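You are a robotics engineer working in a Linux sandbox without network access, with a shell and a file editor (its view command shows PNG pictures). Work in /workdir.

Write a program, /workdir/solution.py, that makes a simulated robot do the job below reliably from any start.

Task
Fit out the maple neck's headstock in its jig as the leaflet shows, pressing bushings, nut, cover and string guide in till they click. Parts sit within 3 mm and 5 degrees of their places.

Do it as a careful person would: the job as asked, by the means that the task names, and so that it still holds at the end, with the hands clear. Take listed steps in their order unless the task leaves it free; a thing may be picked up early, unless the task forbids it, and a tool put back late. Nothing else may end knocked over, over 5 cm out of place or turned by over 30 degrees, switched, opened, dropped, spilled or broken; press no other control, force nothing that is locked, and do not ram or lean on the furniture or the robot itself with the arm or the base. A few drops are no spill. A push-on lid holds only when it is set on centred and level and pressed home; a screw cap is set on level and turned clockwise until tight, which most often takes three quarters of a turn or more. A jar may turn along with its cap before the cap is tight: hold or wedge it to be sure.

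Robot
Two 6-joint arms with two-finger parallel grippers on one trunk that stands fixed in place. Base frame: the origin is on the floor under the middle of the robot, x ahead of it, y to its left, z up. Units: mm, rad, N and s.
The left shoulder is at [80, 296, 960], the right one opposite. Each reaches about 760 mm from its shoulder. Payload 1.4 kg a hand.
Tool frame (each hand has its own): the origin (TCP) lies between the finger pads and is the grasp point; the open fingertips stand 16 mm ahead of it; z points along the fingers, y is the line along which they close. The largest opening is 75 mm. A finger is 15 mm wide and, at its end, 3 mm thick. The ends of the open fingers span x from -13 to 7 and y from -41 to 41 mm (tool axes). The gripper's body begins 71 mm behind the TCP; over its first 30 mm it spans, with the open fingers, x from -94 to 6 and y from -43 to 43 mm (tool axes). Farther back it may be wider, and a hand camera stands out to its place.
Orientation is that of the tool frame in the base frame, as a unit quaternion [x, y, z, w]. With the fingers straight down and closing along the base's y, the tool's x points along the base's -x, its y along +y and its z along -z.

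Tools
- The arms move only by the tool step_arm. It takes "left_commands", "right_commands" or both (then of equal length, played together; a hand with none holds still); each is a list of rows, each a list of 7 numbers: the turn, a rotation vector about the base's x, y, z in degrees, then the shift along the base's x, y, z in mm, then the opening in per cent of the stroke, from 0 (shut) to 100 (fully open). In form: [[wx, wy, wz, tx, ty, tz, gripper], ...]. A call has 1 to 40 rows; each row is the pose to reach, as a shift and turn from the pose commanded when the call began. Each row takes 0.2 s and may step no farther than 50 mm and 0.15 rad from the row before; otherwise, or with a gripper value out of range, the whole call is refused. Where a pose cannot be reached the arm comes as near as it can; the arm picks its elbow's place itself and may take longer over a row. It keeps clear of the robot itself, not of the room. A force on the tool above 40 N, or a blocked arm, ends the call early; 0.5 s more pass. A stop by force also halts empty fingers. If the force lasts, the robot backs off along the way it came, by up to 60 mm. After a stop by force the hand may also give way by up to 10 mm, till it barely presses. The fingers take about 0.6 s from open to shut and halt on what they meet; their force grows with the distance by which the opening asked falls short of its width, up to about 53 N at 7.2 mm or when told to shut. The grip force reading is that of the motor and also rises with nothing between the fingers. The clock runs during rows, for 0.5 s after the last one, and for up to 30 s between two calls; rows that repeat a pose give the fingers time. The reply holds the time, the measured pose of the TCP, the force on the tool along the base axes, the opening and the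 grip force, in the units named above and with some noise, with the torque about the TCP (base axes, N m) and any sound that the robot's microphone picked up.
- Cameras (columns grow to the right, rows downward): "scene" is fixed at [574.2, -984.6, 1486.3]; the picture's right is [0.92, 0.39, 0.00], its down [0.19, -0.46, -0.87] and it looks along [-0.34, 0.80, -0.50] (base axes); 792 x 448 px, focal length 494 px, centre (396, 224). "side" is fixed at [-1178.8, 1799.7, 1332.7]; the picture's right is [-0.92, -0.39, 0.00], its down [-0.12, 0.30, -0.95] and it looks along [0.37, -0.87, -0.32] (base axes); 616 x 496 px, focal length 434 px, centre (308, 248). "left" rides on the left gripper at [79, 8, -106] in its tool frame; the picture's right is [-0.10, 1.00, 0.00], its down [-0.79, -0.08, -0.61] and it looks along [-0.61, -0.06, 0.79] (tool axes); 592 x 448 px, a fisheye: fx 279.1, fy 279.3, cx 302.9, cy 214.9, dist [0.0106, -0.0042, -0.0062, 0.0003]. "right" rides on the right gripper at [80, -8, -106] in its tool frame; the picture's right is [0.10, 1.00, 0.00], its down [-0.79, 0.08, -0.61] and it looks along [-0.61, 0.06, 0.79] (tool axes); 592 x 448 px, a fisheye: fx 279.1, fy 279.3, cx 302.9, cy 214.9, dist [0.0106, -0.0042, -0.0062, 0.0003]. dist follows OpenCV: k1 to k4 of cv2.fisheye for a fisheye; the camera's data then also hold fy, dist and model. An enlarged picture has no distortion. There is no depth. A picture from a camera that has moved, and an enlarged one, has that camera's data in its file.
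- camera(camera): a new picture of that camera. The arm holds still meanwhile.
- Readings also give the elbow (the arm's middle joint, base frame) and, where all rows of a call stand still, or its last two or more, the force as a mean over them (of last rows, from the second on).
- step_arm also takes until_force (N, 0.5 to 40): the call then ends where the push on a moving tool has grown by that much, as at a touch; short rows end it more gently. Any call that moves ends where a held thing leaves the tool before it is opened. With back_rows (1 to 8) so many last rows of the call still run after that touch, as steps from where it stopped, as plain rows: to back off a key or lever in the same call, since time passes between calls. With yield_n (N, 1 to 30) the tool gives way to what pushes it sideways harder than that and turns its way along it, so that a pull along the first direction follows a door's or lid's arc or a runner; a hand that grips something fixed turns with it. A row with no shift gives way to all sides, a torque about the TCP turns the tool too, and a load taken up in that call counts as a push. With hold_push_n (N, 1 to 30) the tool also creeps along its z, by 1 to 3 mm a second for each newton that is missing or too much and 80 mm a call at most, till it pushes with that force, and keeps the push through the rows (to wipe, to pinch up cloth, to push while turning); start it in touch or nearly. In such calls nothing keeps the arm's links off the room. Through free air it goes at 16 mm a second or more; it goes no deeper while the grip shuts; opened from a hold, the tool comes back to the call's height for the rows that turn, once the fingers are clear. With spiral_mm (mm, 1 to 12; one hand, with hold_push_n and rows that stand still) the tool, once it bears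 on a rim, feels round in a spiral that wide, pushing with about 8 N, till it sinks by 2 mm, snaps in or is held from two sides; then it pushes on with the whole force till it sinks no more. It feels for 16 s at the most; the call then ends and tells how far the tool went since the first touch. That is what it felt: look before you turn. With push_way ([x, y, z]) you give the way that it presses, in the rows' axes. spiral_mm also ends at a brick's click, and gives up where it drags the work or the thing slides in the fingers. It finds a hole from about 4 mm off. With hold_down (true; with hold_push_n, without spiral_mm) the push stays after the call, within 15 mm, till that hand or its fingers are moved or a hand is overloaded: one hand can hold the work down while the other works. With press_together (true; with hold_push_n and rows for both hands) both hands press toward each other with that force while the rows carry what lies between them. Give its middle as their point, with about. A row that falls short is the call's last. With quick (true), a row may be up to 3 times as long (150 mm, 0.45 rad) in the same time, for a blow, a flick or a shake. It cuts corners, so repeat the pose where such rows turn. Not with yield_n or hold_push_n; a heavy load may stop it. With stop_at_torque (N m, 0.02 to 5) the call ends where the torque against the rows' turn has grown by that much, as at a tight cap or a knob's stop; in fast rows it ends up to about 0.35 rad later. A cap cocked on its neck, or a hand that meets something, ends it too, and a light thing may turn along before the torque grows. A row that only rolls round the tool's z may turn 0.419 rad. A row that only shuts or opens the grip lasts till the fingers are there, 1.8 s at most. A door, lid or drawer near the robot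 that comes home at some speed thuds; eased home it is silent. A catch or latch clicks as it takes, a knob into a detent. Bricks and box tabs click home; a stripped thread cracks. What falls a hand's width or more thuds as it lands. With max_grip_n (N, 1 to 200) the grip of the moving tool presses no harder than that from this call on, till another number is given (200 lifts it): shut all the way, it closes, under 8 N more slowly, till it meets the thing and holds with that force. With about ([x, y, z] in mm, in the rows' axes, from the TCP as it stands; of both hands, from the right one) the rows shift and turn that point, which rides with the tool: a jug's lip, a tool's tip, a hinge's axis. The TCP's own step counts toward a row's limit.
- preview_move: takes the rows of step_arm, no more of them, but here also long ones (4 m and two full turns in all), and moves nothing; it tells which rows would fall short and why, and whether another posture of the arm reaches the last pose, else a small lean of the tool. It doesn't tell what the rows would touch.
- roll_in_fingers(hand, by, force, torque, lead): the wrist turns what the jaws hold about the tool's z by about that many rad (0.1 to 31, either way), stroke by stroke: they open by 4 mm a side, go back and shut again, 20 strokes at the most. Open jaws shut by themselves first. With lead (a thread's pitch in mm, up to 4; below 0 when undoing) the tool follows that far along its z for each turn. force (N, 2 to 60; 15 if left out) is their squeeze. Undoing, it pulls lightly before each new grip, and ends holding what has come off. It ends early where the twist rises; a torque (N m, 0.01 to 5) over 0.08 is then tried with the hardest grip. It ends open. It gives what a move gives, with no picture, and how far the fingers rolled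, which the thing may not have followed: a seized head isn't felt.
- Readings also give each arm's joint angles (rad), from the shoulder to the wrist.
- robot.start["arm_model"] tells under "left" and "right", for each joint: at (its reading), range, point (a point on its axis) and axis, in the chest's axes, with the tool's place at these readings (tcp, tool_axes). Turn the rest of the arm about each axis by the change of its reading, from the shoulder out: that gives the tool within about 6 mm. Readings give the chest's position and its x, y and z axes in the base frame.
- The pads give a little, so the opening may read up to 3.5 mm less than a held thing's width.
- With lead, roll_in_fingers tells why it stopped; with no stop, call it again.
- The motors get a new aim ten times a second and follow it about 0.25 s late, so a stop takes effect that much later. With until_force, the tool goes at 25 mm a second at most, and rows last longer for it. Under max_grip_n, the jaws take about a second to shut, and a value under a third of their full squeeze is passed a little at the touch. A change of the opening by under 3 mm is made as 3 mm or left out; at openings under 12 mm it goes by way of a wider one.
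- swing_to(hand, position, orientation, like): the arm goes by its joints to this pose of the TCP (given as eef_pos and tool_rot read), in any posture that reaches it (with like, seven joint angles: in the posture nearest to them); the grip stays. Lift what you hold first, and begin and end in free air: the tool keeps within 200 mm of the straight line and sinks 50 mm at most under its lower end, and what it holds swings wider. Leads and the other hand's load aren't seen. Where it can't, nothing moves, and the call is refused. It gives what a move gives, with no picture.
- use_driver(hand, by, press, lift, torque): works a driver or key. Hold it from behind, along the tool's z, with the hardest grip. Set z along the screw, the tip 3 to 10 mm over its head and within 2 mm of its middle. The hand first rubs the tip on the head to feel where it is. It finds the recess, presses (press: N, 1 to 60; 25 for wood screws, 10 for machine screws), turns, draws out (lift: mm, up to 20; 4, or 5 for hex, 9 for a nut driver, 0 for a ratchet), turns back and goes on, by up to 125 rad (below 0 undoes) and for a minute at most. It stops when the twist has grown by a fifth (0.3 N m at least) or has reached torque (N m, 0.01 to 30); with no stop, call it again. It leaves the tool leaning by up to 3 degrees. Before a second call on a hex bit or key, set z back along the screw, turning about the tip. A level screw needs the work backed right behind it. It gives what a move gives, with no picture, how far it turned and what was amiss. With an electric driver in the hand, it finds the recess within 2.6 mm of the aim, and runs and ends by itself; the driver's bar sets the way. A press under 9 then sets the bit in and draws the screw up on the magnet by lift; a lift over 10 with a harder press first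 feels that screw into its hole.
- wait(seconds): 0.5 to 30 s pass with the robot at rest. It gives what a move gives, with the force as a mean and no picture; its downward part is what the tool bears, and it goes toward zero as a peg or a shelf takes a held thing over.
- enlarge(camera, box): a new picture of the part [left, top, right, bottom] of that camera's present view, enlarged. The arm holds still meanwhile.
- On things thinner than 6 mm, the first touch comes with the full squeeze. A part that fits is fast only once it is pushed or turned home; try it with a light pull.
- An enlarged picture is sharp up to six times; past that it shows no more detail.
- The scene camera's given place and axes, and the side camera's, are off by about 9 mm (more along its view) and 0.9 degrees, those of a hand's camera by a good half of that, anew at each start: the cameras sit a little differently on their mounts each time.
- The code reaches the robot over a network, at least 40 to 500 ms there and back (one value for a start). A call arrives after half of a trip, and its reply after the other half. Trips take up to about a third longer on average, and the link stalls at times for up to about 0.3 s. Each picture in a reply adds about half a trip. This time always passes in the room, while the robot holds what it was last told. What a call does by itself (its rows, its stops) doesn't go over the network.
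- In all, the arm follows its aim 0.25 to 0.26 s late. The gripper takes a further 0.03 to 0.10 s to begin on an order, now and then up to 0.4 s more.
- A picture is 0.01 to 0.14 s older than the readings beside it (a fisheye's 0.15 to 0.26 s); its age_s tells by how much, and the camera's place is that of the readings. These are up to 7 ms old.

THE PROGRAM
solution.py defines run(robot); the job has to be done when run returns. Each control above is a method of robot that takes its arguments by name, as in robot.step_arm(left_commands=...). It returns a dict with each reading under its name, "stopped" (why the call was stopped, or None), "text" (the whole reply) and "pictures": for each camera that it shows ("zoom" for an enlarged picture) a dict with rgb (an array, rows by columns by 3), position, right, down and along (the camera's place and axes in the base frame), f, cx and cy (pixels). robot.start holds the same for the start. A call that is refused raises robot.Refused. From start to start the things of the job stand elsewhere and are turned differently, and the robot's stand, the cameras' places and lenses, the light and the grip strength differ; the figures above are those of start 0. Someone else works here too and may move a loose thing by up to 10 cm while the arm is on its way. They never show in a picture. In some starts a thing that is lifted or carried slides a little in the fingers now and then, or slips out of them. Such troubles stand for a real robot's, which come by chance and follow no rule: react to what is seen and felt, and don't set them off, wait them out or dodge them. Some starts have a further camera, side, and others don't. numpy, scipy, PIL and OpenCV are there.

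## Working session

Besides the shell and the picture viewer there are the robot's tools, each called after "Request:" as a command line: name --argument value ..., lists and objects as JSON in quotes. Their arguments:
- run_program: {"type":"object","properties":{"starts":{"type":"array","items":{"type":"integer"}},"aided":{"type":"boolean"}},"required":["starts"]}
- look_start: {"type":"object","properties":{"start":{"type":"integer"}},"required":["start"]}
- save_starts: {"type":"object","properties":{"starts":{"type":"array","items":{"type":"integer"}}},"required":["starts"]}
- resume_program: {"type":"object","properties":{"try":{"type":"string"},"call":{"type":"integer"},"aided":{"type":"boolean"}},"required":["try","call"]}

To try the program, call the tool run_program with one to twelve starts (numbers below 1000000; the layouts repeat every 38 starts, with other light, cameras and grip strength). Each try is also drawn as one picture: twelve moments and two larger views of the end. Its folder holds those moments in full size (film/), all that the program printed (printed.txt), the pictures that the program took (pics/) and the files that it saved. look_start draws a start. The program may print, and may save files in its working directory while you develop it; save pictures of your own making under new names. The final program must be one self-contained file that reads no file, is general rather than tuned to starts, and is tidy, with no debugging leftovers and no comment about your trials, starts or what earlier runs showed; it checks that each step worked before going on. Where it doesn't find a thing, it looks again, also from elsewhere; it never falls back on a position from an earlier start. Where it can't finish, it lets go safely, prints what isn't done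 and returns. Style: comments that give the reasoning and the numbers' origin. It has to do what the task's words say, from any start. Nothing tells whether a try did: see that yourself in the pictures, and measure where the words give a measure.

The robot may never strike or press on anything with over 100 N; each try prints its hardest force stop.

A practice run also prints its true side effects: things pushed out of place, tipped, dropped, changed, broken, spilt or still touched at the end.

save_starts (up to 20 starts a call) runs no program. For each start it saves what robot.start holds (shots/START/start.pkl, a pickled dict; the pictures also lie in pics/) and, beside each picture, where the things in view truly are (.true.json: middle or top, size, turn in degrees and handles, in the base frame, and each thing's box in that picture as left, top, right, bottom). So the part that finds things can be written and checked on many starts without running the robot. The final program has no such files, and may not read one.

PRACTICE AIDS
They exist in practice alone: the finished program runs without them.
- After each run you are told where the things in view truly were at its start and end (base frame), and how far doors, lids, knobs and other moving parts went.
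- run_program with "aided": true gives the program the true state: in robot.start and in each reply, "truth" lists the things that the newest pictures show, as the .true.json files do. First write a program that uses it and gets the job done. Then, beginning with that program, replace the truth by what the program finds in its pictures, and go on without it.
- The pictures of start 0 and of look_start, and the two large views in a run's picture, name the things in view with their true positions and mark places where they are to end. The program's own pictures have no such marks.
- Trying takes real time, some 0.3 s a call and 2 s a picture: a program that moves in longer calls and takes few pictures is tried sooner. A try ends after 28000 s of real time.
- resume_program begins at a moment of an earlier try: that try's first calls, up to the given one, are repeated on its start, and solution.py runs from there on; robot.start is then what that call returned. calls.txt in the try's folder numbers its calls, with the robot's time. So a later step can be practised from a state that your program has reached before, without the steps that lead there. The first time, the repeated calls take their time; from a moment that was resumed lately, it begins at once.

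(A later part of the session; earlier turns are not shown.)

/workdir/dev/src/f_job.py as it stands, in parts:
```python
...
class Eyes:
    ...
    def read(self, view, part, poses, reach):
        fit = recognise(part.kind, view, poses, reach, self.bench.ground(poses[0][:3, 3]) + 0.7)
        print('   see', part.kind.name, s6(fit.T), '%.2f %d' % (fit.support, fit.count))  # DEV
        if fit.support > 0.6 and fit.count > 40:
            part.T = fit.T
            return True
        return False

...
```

```bash
cd /workdir; cat > dev/t.py <<'E'
exec(open('dev/lib.py').read())
np.set_printoptions(precision=1,suppress=True,linewidth=200)
L=pickle.load(open('runs/025_start5/log.pkl','rb'))
N=[n for n in L['notes'] if n['kind']=='run']
q0=N[0]['aims'][-1]
print(q0)
for i,n in enumerate(N[:85]):
    d=(n['q']-n['aims'][-1])*1e3
    dq=(n['q']-n['q0'])*1e3
    print(i,'daim',((n['aims'][-1]-n['aim0'])*1e3).round(0),'err',d,'dq',dq,'dx',(n['J']@dq/1e3)[:3],(n['J']@dq)[3:])
E
python3 dev/t.py
```

```text
[0.1 0.8 1.1 1.  1.6 0.1]
0 daim [0. 0. 0. 0. 0. 0.] err [-4.8 -7.2 -0.4  6.8 -9.7  8.1] dq [-0.4 -1.2  0.9 -1.7  0.1 -0.4] dx [ 0.3 -0.2  0.3] [-0. -2. -0.]
1 daim [0. 0. 0. 0. 0. 0.] err [-4.6 -6.6 -1.3  7.2 -9.7  8.3] dq [ 0.2  0.5 -0.9  0.4  0.   0.2] dx [ 0.1  0.1 -0. ] [-0. -0.  0.]
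2 daim [0. 0. 0. 0. 0. 0.] err [-4.6 -6.6 -1.3  7.2 -9.7  8.3] dq [ 0. -0. -0.  0. -0.  0.] dx [0. 0. 0.] [ 0. -0. -0.]
3 daim [0. 0. 0. 0. 0. 0.] err [-4.4 -6.6 -1.4  7.3 -9.7  8.5] dq [ 0.2  0.  -0.1  0.   0.   0.2] dx [ 0.   0.1 -0. ] [-0.  0.  0.]
4 daim [0. 0. 0. 0. 0. 0.] err [-4.4 -6.1 -2.3  7.6 -9.7  8.5] dq [-0.   0.5 -0.8  0.4 -0.  -0. ] dx [ 0.1 -0.  -0. ] [-0. -0.  0.]
5 daim [0. 0. 0. 0. 0. 2.] err [-4.2 -6.1 -2.4  7.7 -9.6  6.7] dq [ 0.2  0.  -0.1  0.   0.   0.2] dx [-0.   0.1  0. ] [-0.  0.  0.]
6 daim [ 0.  0.  0.  0.  0. -4.] err [-4.2 -6.6 -1.8  7.6 -9.6 10.7] dq [ 0.  -0.6  0.6 -0.   0.   0. ] dx [-0.1  0.   0.1] [-0.  0.  0.]
7 daim [0. 0. 0. 0. 0. 4.] err [-3.9 -6.6 -2.1  8.  -9.6  6.9] dq [ 0.2 -0.  -0.3  0.4  0.   0.2] dx [-0.   0.1  0.1] [-0. -0.  0.]
8 daim [ 0.  0.  0.  0.  0. -4.] err [-4.2 -6.1 -2.6  8.  -9.6 10.7] dq [-0.2  0.5 -0.5 -0.  -0.  -0.2] dx [ 0.1 -0.1 -0.1] [-0.  0.  0.]
9 daim [0. 0. 0. 0. 0. 4.] err [-4.2 -6.1 -2.6  8.  -9.6  6.7] dq [ 0. -0. -0.  0.  0.  0.] dx [-0.  0.  0.] [-0.  0. -0.]
10 daim [ 0.  0.  0.  0.  0. -4.] err [-4.5 -5.6 -2.8  7.7 -9.8  8.4] dq [-0.3  0.6 -0.2 -0.4 -0.2 -2.3] dx [ 0.1 -0.2 -0.2] [-0.2 -0.   2. ]
11 daim [0. 0. 0. 0. 0. 4.] err [-4.5 -5.6 -5.6  8.5 -9.6  4.3] dq [-0.1 -0.  -2.8  0.8  0.2 -0.1] dx [ 0.6 -0.   0.7] [-0. -2. -0.]
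12 daim [ 0.  0.  0.  0.  0. -4.] err [-4.3 -6.9 -3.3  5.5 -9.4  8.5] dq [ 0.2 -1.3  2.3 -3.   0.2  0.2] dx [ 0.2  0.1 -0. ] [-0. -2. -0.]
13 daim [0. 0. 0. 0. 0. 4.] err [-4.2 -6.9 -3.4  5.5 -9.6  2.7] dq [ 0.1  0.  -0.1  0.  -0.2 -1.9] dx [-0. -0. -0.] [-0.2 -0.   2. ]
14 daim [ 0.  0.  0.  0.  0. -4.] err [-3.9 -7.5 -1.   3.8 -9.5  6.9] dq [ 0.3 -0.7  2.4 -1.7  0.   0.2] dx [-0.2  0.1 -0.3] [0. 0. 0.]
15 daim [0. 0. 0. 0. 0. 4.] err [-3.7 -7.  -1.9  4.2 -9.5  3.1] dq [ 0.2  0.5 -0.9  0.4  0.   0.2] dx [ 0.1  0.1 -0. ] [-0.  0. -0.]
16 daim [ 0.  0.  0.  0.  0. -4.] err [-3.5 -6.9 -1.7  3.9 -9.4  7.3] dq [ 0.2  0.1  0.2 -0.3  0.   0.2] dx [-0.   0.1 -0.1] [-0.  0.  0.]
17 daim [0. 0. 5. 0. 0. 2.] err [-3.5 -7.1 -5.1  2.5 -9.4  5.3] dq [ 0.  -0.2  1.6 -1.4  0.   0. ] dx [-0.1  0.  -0.3] [ 0. -0.  0.]
18 daim [0. 0. 5. 0. 0. 0.] err [-2.8 -8.6  3.8 -1.6 -6.2  5.7] dq [ 0.7 -1.5 13.9 -4.1  3.2  0.4] dx [-2.8 -0.5 -2.8] [-4.   8.  -0.3]
19 daim [0. 0. 5. 0. 0. 0.] err [-3.4 -8.2  4.9 -4.  -6.7  5.3] dq [-0.5  0.5  6.1 -2.4 -0.5 -0.5] dx [-1.2 -0.3 -1.7] [0.  4.2 0. ]
20 daim [0. 0. 5. 0. 0. 0.] err [-3.  -8.3  8.3 -6.1 -5.4  3.6] dq [ 0.4 -0.1  8.4 -2.1  1.3 -1.7] dx [-1.9 -0.3 -2. ] [-2.1  6.   1.8]
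21 daim [0. 0. 5. 0. 0. 0.] err [-2.8 -7.2 13.7 -7.7 -6.6  1.9] dq [ 0.1  1.1 10.4 -1.6 -1.2 -1.7] dx [-2.8 -0.1 -3. ] [-0.1 10.   2. ]
22 daim [0. 0. 5. 0. 0. 0.] err [-3.4 -7.6 10.3 -8.9 -6.7  1.3] dq [-0.6 -0.4  1.5 -1.1 -0.1 -0.6] dx [-0.1 -0.3 -0.2] [ 0.  0. -0.]
23 daim [0. 0. 5. 0. 0. 0.] err [-2.6 -7.9  5.7 -9.1 -6.6  2.1] dq [ 0.9 -0.3  0.5 -0.2  0.1  0.9] dx [-0.1  0.4  0. ] [-0. -0.  0.]
24 daim [0. 0. 5. 0. 0. 0.] err [-5.1 -6.7 -3.3 -2.3 -7.2  1.7] dq [-2.5  1.2 -4.   6.8 -0.6 -0.4] dx [-0.5 -1.1  0.5] [ 0.2  4.  -2. ]
25 daim [ 0.  0. -5.  0.  0.  0.] err [-2.8 -5.  -6.1  6.1 -5.2  1.8] dq [ 2.2  1.7 -7.9  8.4  2.   0.1] dx [-0.   0.7  1.2] [-2.1  2.   1.9]
26 daim [ 0.  0. -5.  0.  0.  0.] err [-5.9 -4.  -6.5  8.7 -3.2  2.6] dq [-3.1  0.9 -5.4  2.7  2.   0.8] dx [ 1.  -1.6  0.9] [-1.7 -2.  -4.1]
27 daim [ 0.  0. -5.  0.  0.  0.] err [-3.2 -5.4 -0.5 -1.2 -6.2 -0.6] dq [ 2.7 -1.4  1.  -9.9 -3.  -3.2] dx [2.1 1.8 0.3] [  3.5 -10.    6.3]
28 daim [ 0.  0. -5.  0.  0.  0.] err [-3.8 -5.5  4.7 -1.3 -6.1  0.9] dq [-0.5 -0.1  0.2 -0.1  0.1  1.5] dx [-0.  -0.2 -0. ] [ 0.2  0.  -2. ]
29 daim [ 0.  0. -5.  0.  0.  0.] err [-2.4 -4.3 -4.8  4.  -5.1  2.2] dq [  1.4   1.2 -14.5   5.3   1.    1.3] dx [2.7 0.8 3. ] [-0. -8. -0.]
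30 daim [ 0.  0. -5.  0.  0.  0.] err [-2.4 -3.6 -9.5  6.9 -4.5  2.1] dq [ 0.   0.6 -9.7  2.9  0.6 -0.1] dx [2.  0.1 2.1] [-0.  -6.1 -0. ]
31 daim [ 0.  0. -5.  0.  0.  0.] err [-2.4 -2.6 -5.9  7.3 -4.5  2. ] dq [-0.   1.  -1.4  0.4 -0.  -0. ] dx [ 0.2  0.  -0.1] [0. 0. 0.]
32 daim [ 0.  0. -5.  0.  0.  0.] err [-2.7 -3.1 -0.9 -0.4 -5.9 -0.2] dq [-0.3 -0.5  0.1 -7.7 -1.4 -2.2] dx [1.9 0.2 0.2] [ 1.8 -8.   2.1]
33 daim [ 0.  0. -5.  0.  0.  0.] err [-2.7 -3.1  4.1 -0.4 -5.9 -0.2] dq [-0.  0. -0.  0. -0. -0.] dx [ 0.  0. -0.] [0. 0. 0.]
34 daim [ 0.  0. -5.  0.  0.  0.] err [-2.9 -3.4  8.1 -1.  -5.7 -0.5] dq [-0.2 -0.3 -1.1 -0.6  0.2 -0.3] dx [ 0.5 -0.1  0.4] [-0. -2. -0.]
35 daim [ 0.  0. -5.  0.  0.  0.] err [-3.  -2.6 10.9  0.4 -5.7 -0.5] dq [-0.   0.8 -2.2  1.4 -0.  -0. ] dx [ 0.2 -0.   0.2] [ 0. -0. -0.]
36 daim [ 0.  0. -5.  0.  0.  0.] err [-2.6 -1.1  4.   2.9 -4.8 -0.3] dq [  0.4   1.5 -11.9   2.5   0.9   0.2] dx [2.6 0.3 2.3] [-0. -8. -0.]
37 daim [ 0.  0. -5.  0.  0.  0.] err [-2.9 -3.9 10.3  0.2 -4.3  1.4] dq [-0.3 -2.7  1.3 -2.7  0.6  1.6] dx [ 0.6 -0.1  0.9] [ 0.2 -4.2 -2. ]
38 daim [ 0.  0. -5.  0.  0.  0.] err [-2.8  0.1 -3.7  7.1 -5.6 -0.5] dq [  0.1   4.  -19.    6.9  -1.4  -1.9] dx [3.2 0.5 3. ] [ 1.8 -8.   2.2]
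39 daim [ 0.  0. -5.  0.  0.  0.] err [-2.  -2.4  5.2 -2.2 -4.6  0.2] dq [ 0.8 -2.5  3.9 -9.3  1.   0.7] dx [1.4 0.4 0.2] [-0. -8. -0.]
40 daim [ 0.  0. -5.  0.  0.  0.] err [-1.6 -2.   8.6 -1.  -4.6  0.6] dq [ 0.4  0.5 -1.6  1.2  0.1  0.4] dx [0.1 0.2 0.2] [ 0. -0.  0.]
41 daim [0. 0. 5. 0. 0. 0.] err [-2.1 -1.7  2.6 -0.4 -4.7  0.1] dq [-0.4  0.3 -1.   0.6 -0.1 -0.4] dx [ 0.1 -0.2  0.1] [ 0. -0. -0.]
42 daim [0. 0. 5. 0. 0. 0.] err [-1.6 -2.  -1.4 -1.  -4.6  0.6] dq [ 0.4 -0.3  1.  -0.6  0.1  0.4] dx [-0.1  0.2 -0.1] [-0.  0.  0.]
43 daim [0. 0. 5. 0. 0. 0.] err [-2.2 -3.1 -4.  -0.3 -4.9  0.1] dq [-0.5 -1.1  2.4  0.7 -0.3 -0.5] dx [-0.7 -0.3 -0.1] [0. 2. 0.]
44 daim [0. 0. 5. 0. 0. 0.] err [-1.6 -1.4 -4.6  1.7 -3.6  0.6] dq [0.6 1.7 4.4 2.  1.3 0.5] dx [-1.9 -0.1 -1.9] [-2.   8.  -0.2]
45 daim [0. 0. 5. 0. 0. 0.] err [-1.2 -4.1 -1.3 -4.  -3.5  0.9] dq [ 0.4 -2.7  8.4 -5.7  0.1  0.4] dx [-0.7  0.1 -0.9] [ 0.  0. -0.]
46 daim [0. 0. 5. 0. 0. 0.] err [-1.5 -0.3 -1.5 -0.4 -4.8  0.8] dq [-0.3  3.8  4.8  3.5 -1.3 -0.1] dx [-2.6 -0.2 -2.9] [ 0.  12.1  0. ]
47 daim [0. 0. 5. 0. 0. 0.] err [-0.1 -4.7  4.5 -2.9 -3.   2.1] dq [ 1.4 -4.4 11.  -2.4  1.8  1.3] dx [-2.1  0.2 -0.8] [-2.   4.  -0.2]
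48 daim [0. 0. 5. 0. 0. 0.] err [-0.1 -3.2 -2.7 -0.2 -3.2  2.1] dq [-0.   1.4 -2.2  2.7 -0.2  0. ] dx [-0.2  0.  -0.1] [0. 2. 0.]
49 daim [0. 0. 0. 5. 0. 0.] err [-1.6 -4.   2.4 -5.7 -6.  -1.1] dq [-1.5 -0.8  5.1 -0.6 -2.8 -3.2] dx [-1.2 -0.5 -0.9] [1.8 4.  2.2]
50 daim [0. 0. 0. 5. 0. 0.] err [-2.2 -2.3  2.6 -4.5 -4.8  0.3] dq [-0.6  1.7  0.2  6.2  1.2  1.4] dx [-1.7 -0.6 -0.8] [-1.8  8.  -2.1]
51 daim [0. 0. 0. 5. 0. 0.] err [-2.6 -2.9  3.3 -5.5 -5.3 -0. ] dq [-0.3 -0.6  0.7  4.  -0.5 -0.3] dx [-1.1 -0.2  0.1] [0.  4.2 0. ]
52 daim [0. 0. 0. 5. 0. 0.] err [-1.5 -0.9 -0.1 -3.1 -5.7  1.1] dq [ 1.1  2.  -3.4  7.4 -0.4  1.1] dx [-1.1  0.5  0. ] [-0.  6.  0.]
53 daim [0. 0. 0. 5. 0. 0.] err [-1.9 -1.1 -0.2 -7.8 -5.8  0.7] dq [-0.4 -0.2 -0.1  0.3 -0.1 -0.4] dx [-0.  -0.2  0.1] [0. 0. 0.]
54 daim [0. 0. 0. 5. 0. 0.] err [-1.2 -2.8  3.5 -8.6 -4.3  1.3] dq [ 0.7 -1.8  3.7  4.2  1.5  0.6] dx [-1.9 -0.1 -0.1] [-2.   6.  -0.1]
55 daim [0. 0. 0. 5. 0. 0.] err [-1.6 -2.   1.  -4.  -5.2  1.1] dq [-0.3  0.9 -2.5  9.6 -0.9 -0.2] dx [-1.7 -0.2  0.3] [0. 8. 0.]
56 daim [0. 0. 0. 5. 0. 0.] err [-1.7 -1.9  1.1 -5.  -5.7  1. ] dq [-0.1  0.   0.1  4.  -0.4 -0.1] dx [-1.  -0.1  0. ] [0.  4.1 0. ]
57 daim [ 0.  0.  0. -5.  0.  0.] err [-2.1 -3.7  3.4 -2.7 -5.5  0.6] dq [-0.4 -1.8  2.3 -2.6  0.2 -0.4] dx [ 0.2 -0.2  0.2] [-0.  -2.1 -0. ]
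58 daim [ 0.  0.  0. -5.  0.  0.] err [-1.7 -1.7 -1.2 -1.1 -4.8  0.9] dq [ 0.4  2.  -4.6 -3.4  0.7  0.4] dx [1.9 0.3 0.2] [-0. -6. -0.]
59 daim [ 0.  0.  0. -5.  0.  0.] err [-1.4 -1.7 -1.3  4.  -4.8  1.1] dq [ 0.2  0.  -0.1  0.   0.   0.2] dx [-0.   0.1  0. ] [-0.  0.  0.]
60 daim [ 0.  0.  0. -5.  0.  0.] err [-0.8 -4.5  4.2 -1.7 -3.9  1.7] dq [  0.6  -2.8   5.5 -10.7   0.9   0.5] dx [ 1.3  0.3 -0.2] [-0. -8. -0.]
61 daim [ 0.  0.  0. -5.  0.  0.] err [-1.2 -4.5  4.7  2.9 -3.9  1.3] dq [-0.4 -0.   0.4 -0.4 -0.1 -0.4] dx [-0.  -0.2 -0.1] [0. 0. 0.]
62 daim [ 0.  0.  0. -5.  0.  0.] err [-1.5 -0.8 -2.3  9.  -5.7  1.1] dq [-0.3  3.6 -6.9  1.1 -1.8 -0.2] dx [1.3 0.3 0.1] [ 2.  -2.   0.2]
63 daim [ 0.  0.  0. -5.  0.  0.] err [-1.3 -1.2 -1.7 11.8 -5.5  1.3] dq [ 0.2 -0.4  0.6 -2.2  0.2  0.2] dx [0.4 0.1 0. ] [-0. -2. -0.]
64 daim [ 0.  0.  0. -5.  0.  0.] err [-2.1 -1.  -1.3  4.2 -4.4  0.3] dq [ -0.8   0.2   0.3 -12.6   1.1  -1. ] dx [ 3.  -0.3 -0.2] [ -0.  -12.1  -0. ]
65 daim [ 0.  0.  0. -5.  0.  0.] err [-0.4 -4.8  4.2 -2.4 -3.1  1.8] dq [  1.7  -3.8   5.5 -11.6   1.3   1.5] dx [1.6 0.8 0.3] [  0. -10.  -0.]
66 daim [ 0.  0.  0. -5.  0.  0.] err [ 0.1 -1.9 -1.   6.9 -3.2  2.3] dq [ 0.5  2.9 -5.2  4.3 -0.1  0.6] dx [ 0.1  0.3 -0. ] [0. 2. 0.]
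67 daim [ 0.  0.  0. -5.  0.  0.] err [-0.  -0.1 -3.   8.1 -2.8  2.1] dq [-0.1  1.8 -2.  -3.8  0.4 -0.2] dx [ 1.3 -0.  -0.3] [-0. -4. -0.]
68 daim [ 0.  0.  0. -5.  0.  0.] err [-0.1  0.7 -4.9 14.2 -2.8  2.1] dq [-0.   0.9 -1.9  1.1 -0.  -0. ] dx [ 0.2 -0.   0.1] [-0. -0. -0.]
69 daim [ 0.  0.  0. -5.  0.  0.] err [ 0.2 -1.  -1.8 15.8 -2.5  2.3] dq [ 0.3 -1.8  3.2 -3.4  0.3  0.2] dx [ 0.1  0.1 -0. ] [-0. -2. -0.]
70 daim [ 0.  0.  0. -5.  0.  0.] err [ 0.5 -2.8  2.8  3.7 -3.2  0.6] dq [  0.3  -1.8   4.6 -17.1  -0.6  -1.7] dx [ 3.   0.5 -0.3] [  1.8 -14.1   2.1]
71 daim [ 0.  0.  0. -5.  0.  0.] err [-0.3 -2.5  2.3  8.9 -3.1  1.8] dq [-0.8  0.3 -0.5  0.2  0.   1.2] dx [ 0.1 -0.3  0. ] [ 0.2  0.  -2. ]
72 daim [ 0.  0.  0. -5.  0.  0.] err [-0.2 -0.9 -2.2 14.9 -2.9  1.9] dq [ 0.1  1.7 -4.6  0.9  0.2  0. ] dx [0.9 0.1 0.4] [-0. -2. -0.]
73 daim [0. 0. 0. 5. 0. 0.] err [-0.4 -0.4 -3.  10.2 -3.   1.6] dq [-0.2  0.4 -0.8  0.3 -0.  -0.2] dx [ 0.1 -0.1 -0. ] [ 0. -0. -0.]
74 daim [0. 0. 0. 5. 0. 0.] err [-0.5 -3.7  2.5 -1.  -2.6  1.4] dq [-0.1 -3.3  5.5 -6.2  0.4 -0.2] dx [ 0.3 -0.1  0.1] [-0. -4. -0.]
75 daim [0. 0. 0. 5. 0. 0.] err [-0.  -2.2  0.1 -3.2 -2.9 -0. ] dq [ 0.5  1.5 -2.4  2.8 -0.3 -1.5] dx [-0.2  0.2 -0.1] [-0.2  2.   2. ]
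76 daim [0. 0. 0. 5. 0. 0.] err [-0.7 -0.6 -2.8 -0.7 -1.4  1.3] dq [-0.6  1.6 -2.9  7.5  1.4  1.3] dx [-1.1 -0.6  0. ] [-1.8  6.  -2.2]
77 daim [0. 0. 0. 5. 0. 0.] err [ 0.1 -2.3  0.6 -5.4 -1.5  2. ] dq [ 0.7 -1.7  3.4  0.3 -0.1  0.8] dx [-0.9  0.3 -0.1] [-0.  2.  0.]
78 daim [0. 0. 0. 5. 0. 0.] err [-0.2 -1.  -1.7 -7.4 -1.8  1.8] dq [-0.2  1.3 -2.3  3.  -0.3 -0.2] dx [-0.2 -0.1  0. ] [0. 2. 0.]
79 daim [0. 0. 0. 5. 0. 0.] err [ -0.9  -3.3   4.4 -14.5  -4.1   1.3] dq [-0.8 -2.3  6.1 -2.1 -2.3 -0.5] dx [-1.  -0.1 -0.5] [2.  2.  0.2]
80 daim [0. 0. 0. 5. 0. 0.] err [ -1.8  -3.6   4.5 -10.9  -3.1   0.4] dq [-0.8 -0.3  0.   8.6  1.  -0.9] dx [-2.  -0.8  0.1] [-2.   8.2 -0.2]
81 daim [0. 0. 0. 0. 5. 0.] err [ 0.4 -1.6  9.3 -7.4 -5.   0.4] dq [ 2.1  2.   4.8  3.5  3.1 -0.1] dx [-2.5  0.2 -2.1] [-4.2 10.   1.7]
82 daim [0. 0. 0. 0. 5. 0.] err [-0.4 -1.5  8.  -6.2 -9.9  1.6] dq [-0.8  0.  -1.3  1.2  0.   1.2] dx [ 0.1 -0.3  0.3] [ 0.2 -0.  -2. ]
83 daim [0. 0. 0. 0. 5. 0.] err [ -0.6  -3.4  10.8  -8.7 -10.8   1. ] dq [-0.2 -1.8  2.8 -2.6  4.1 -0.6] dx [ 0.1 -0.8  0.1] [-4.  -2.  -0.4]
84 daim [0. 0. 0. 0. 5. 0.] err [ 0.8 -1.7  7.8 -6.4 -5.6  1.5] dq [ 1.4  1.7 -3.   2.4 10.2  0.5] dx [ 0.2 -1.   0. ] [-10.   -0.   -0.9]
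```

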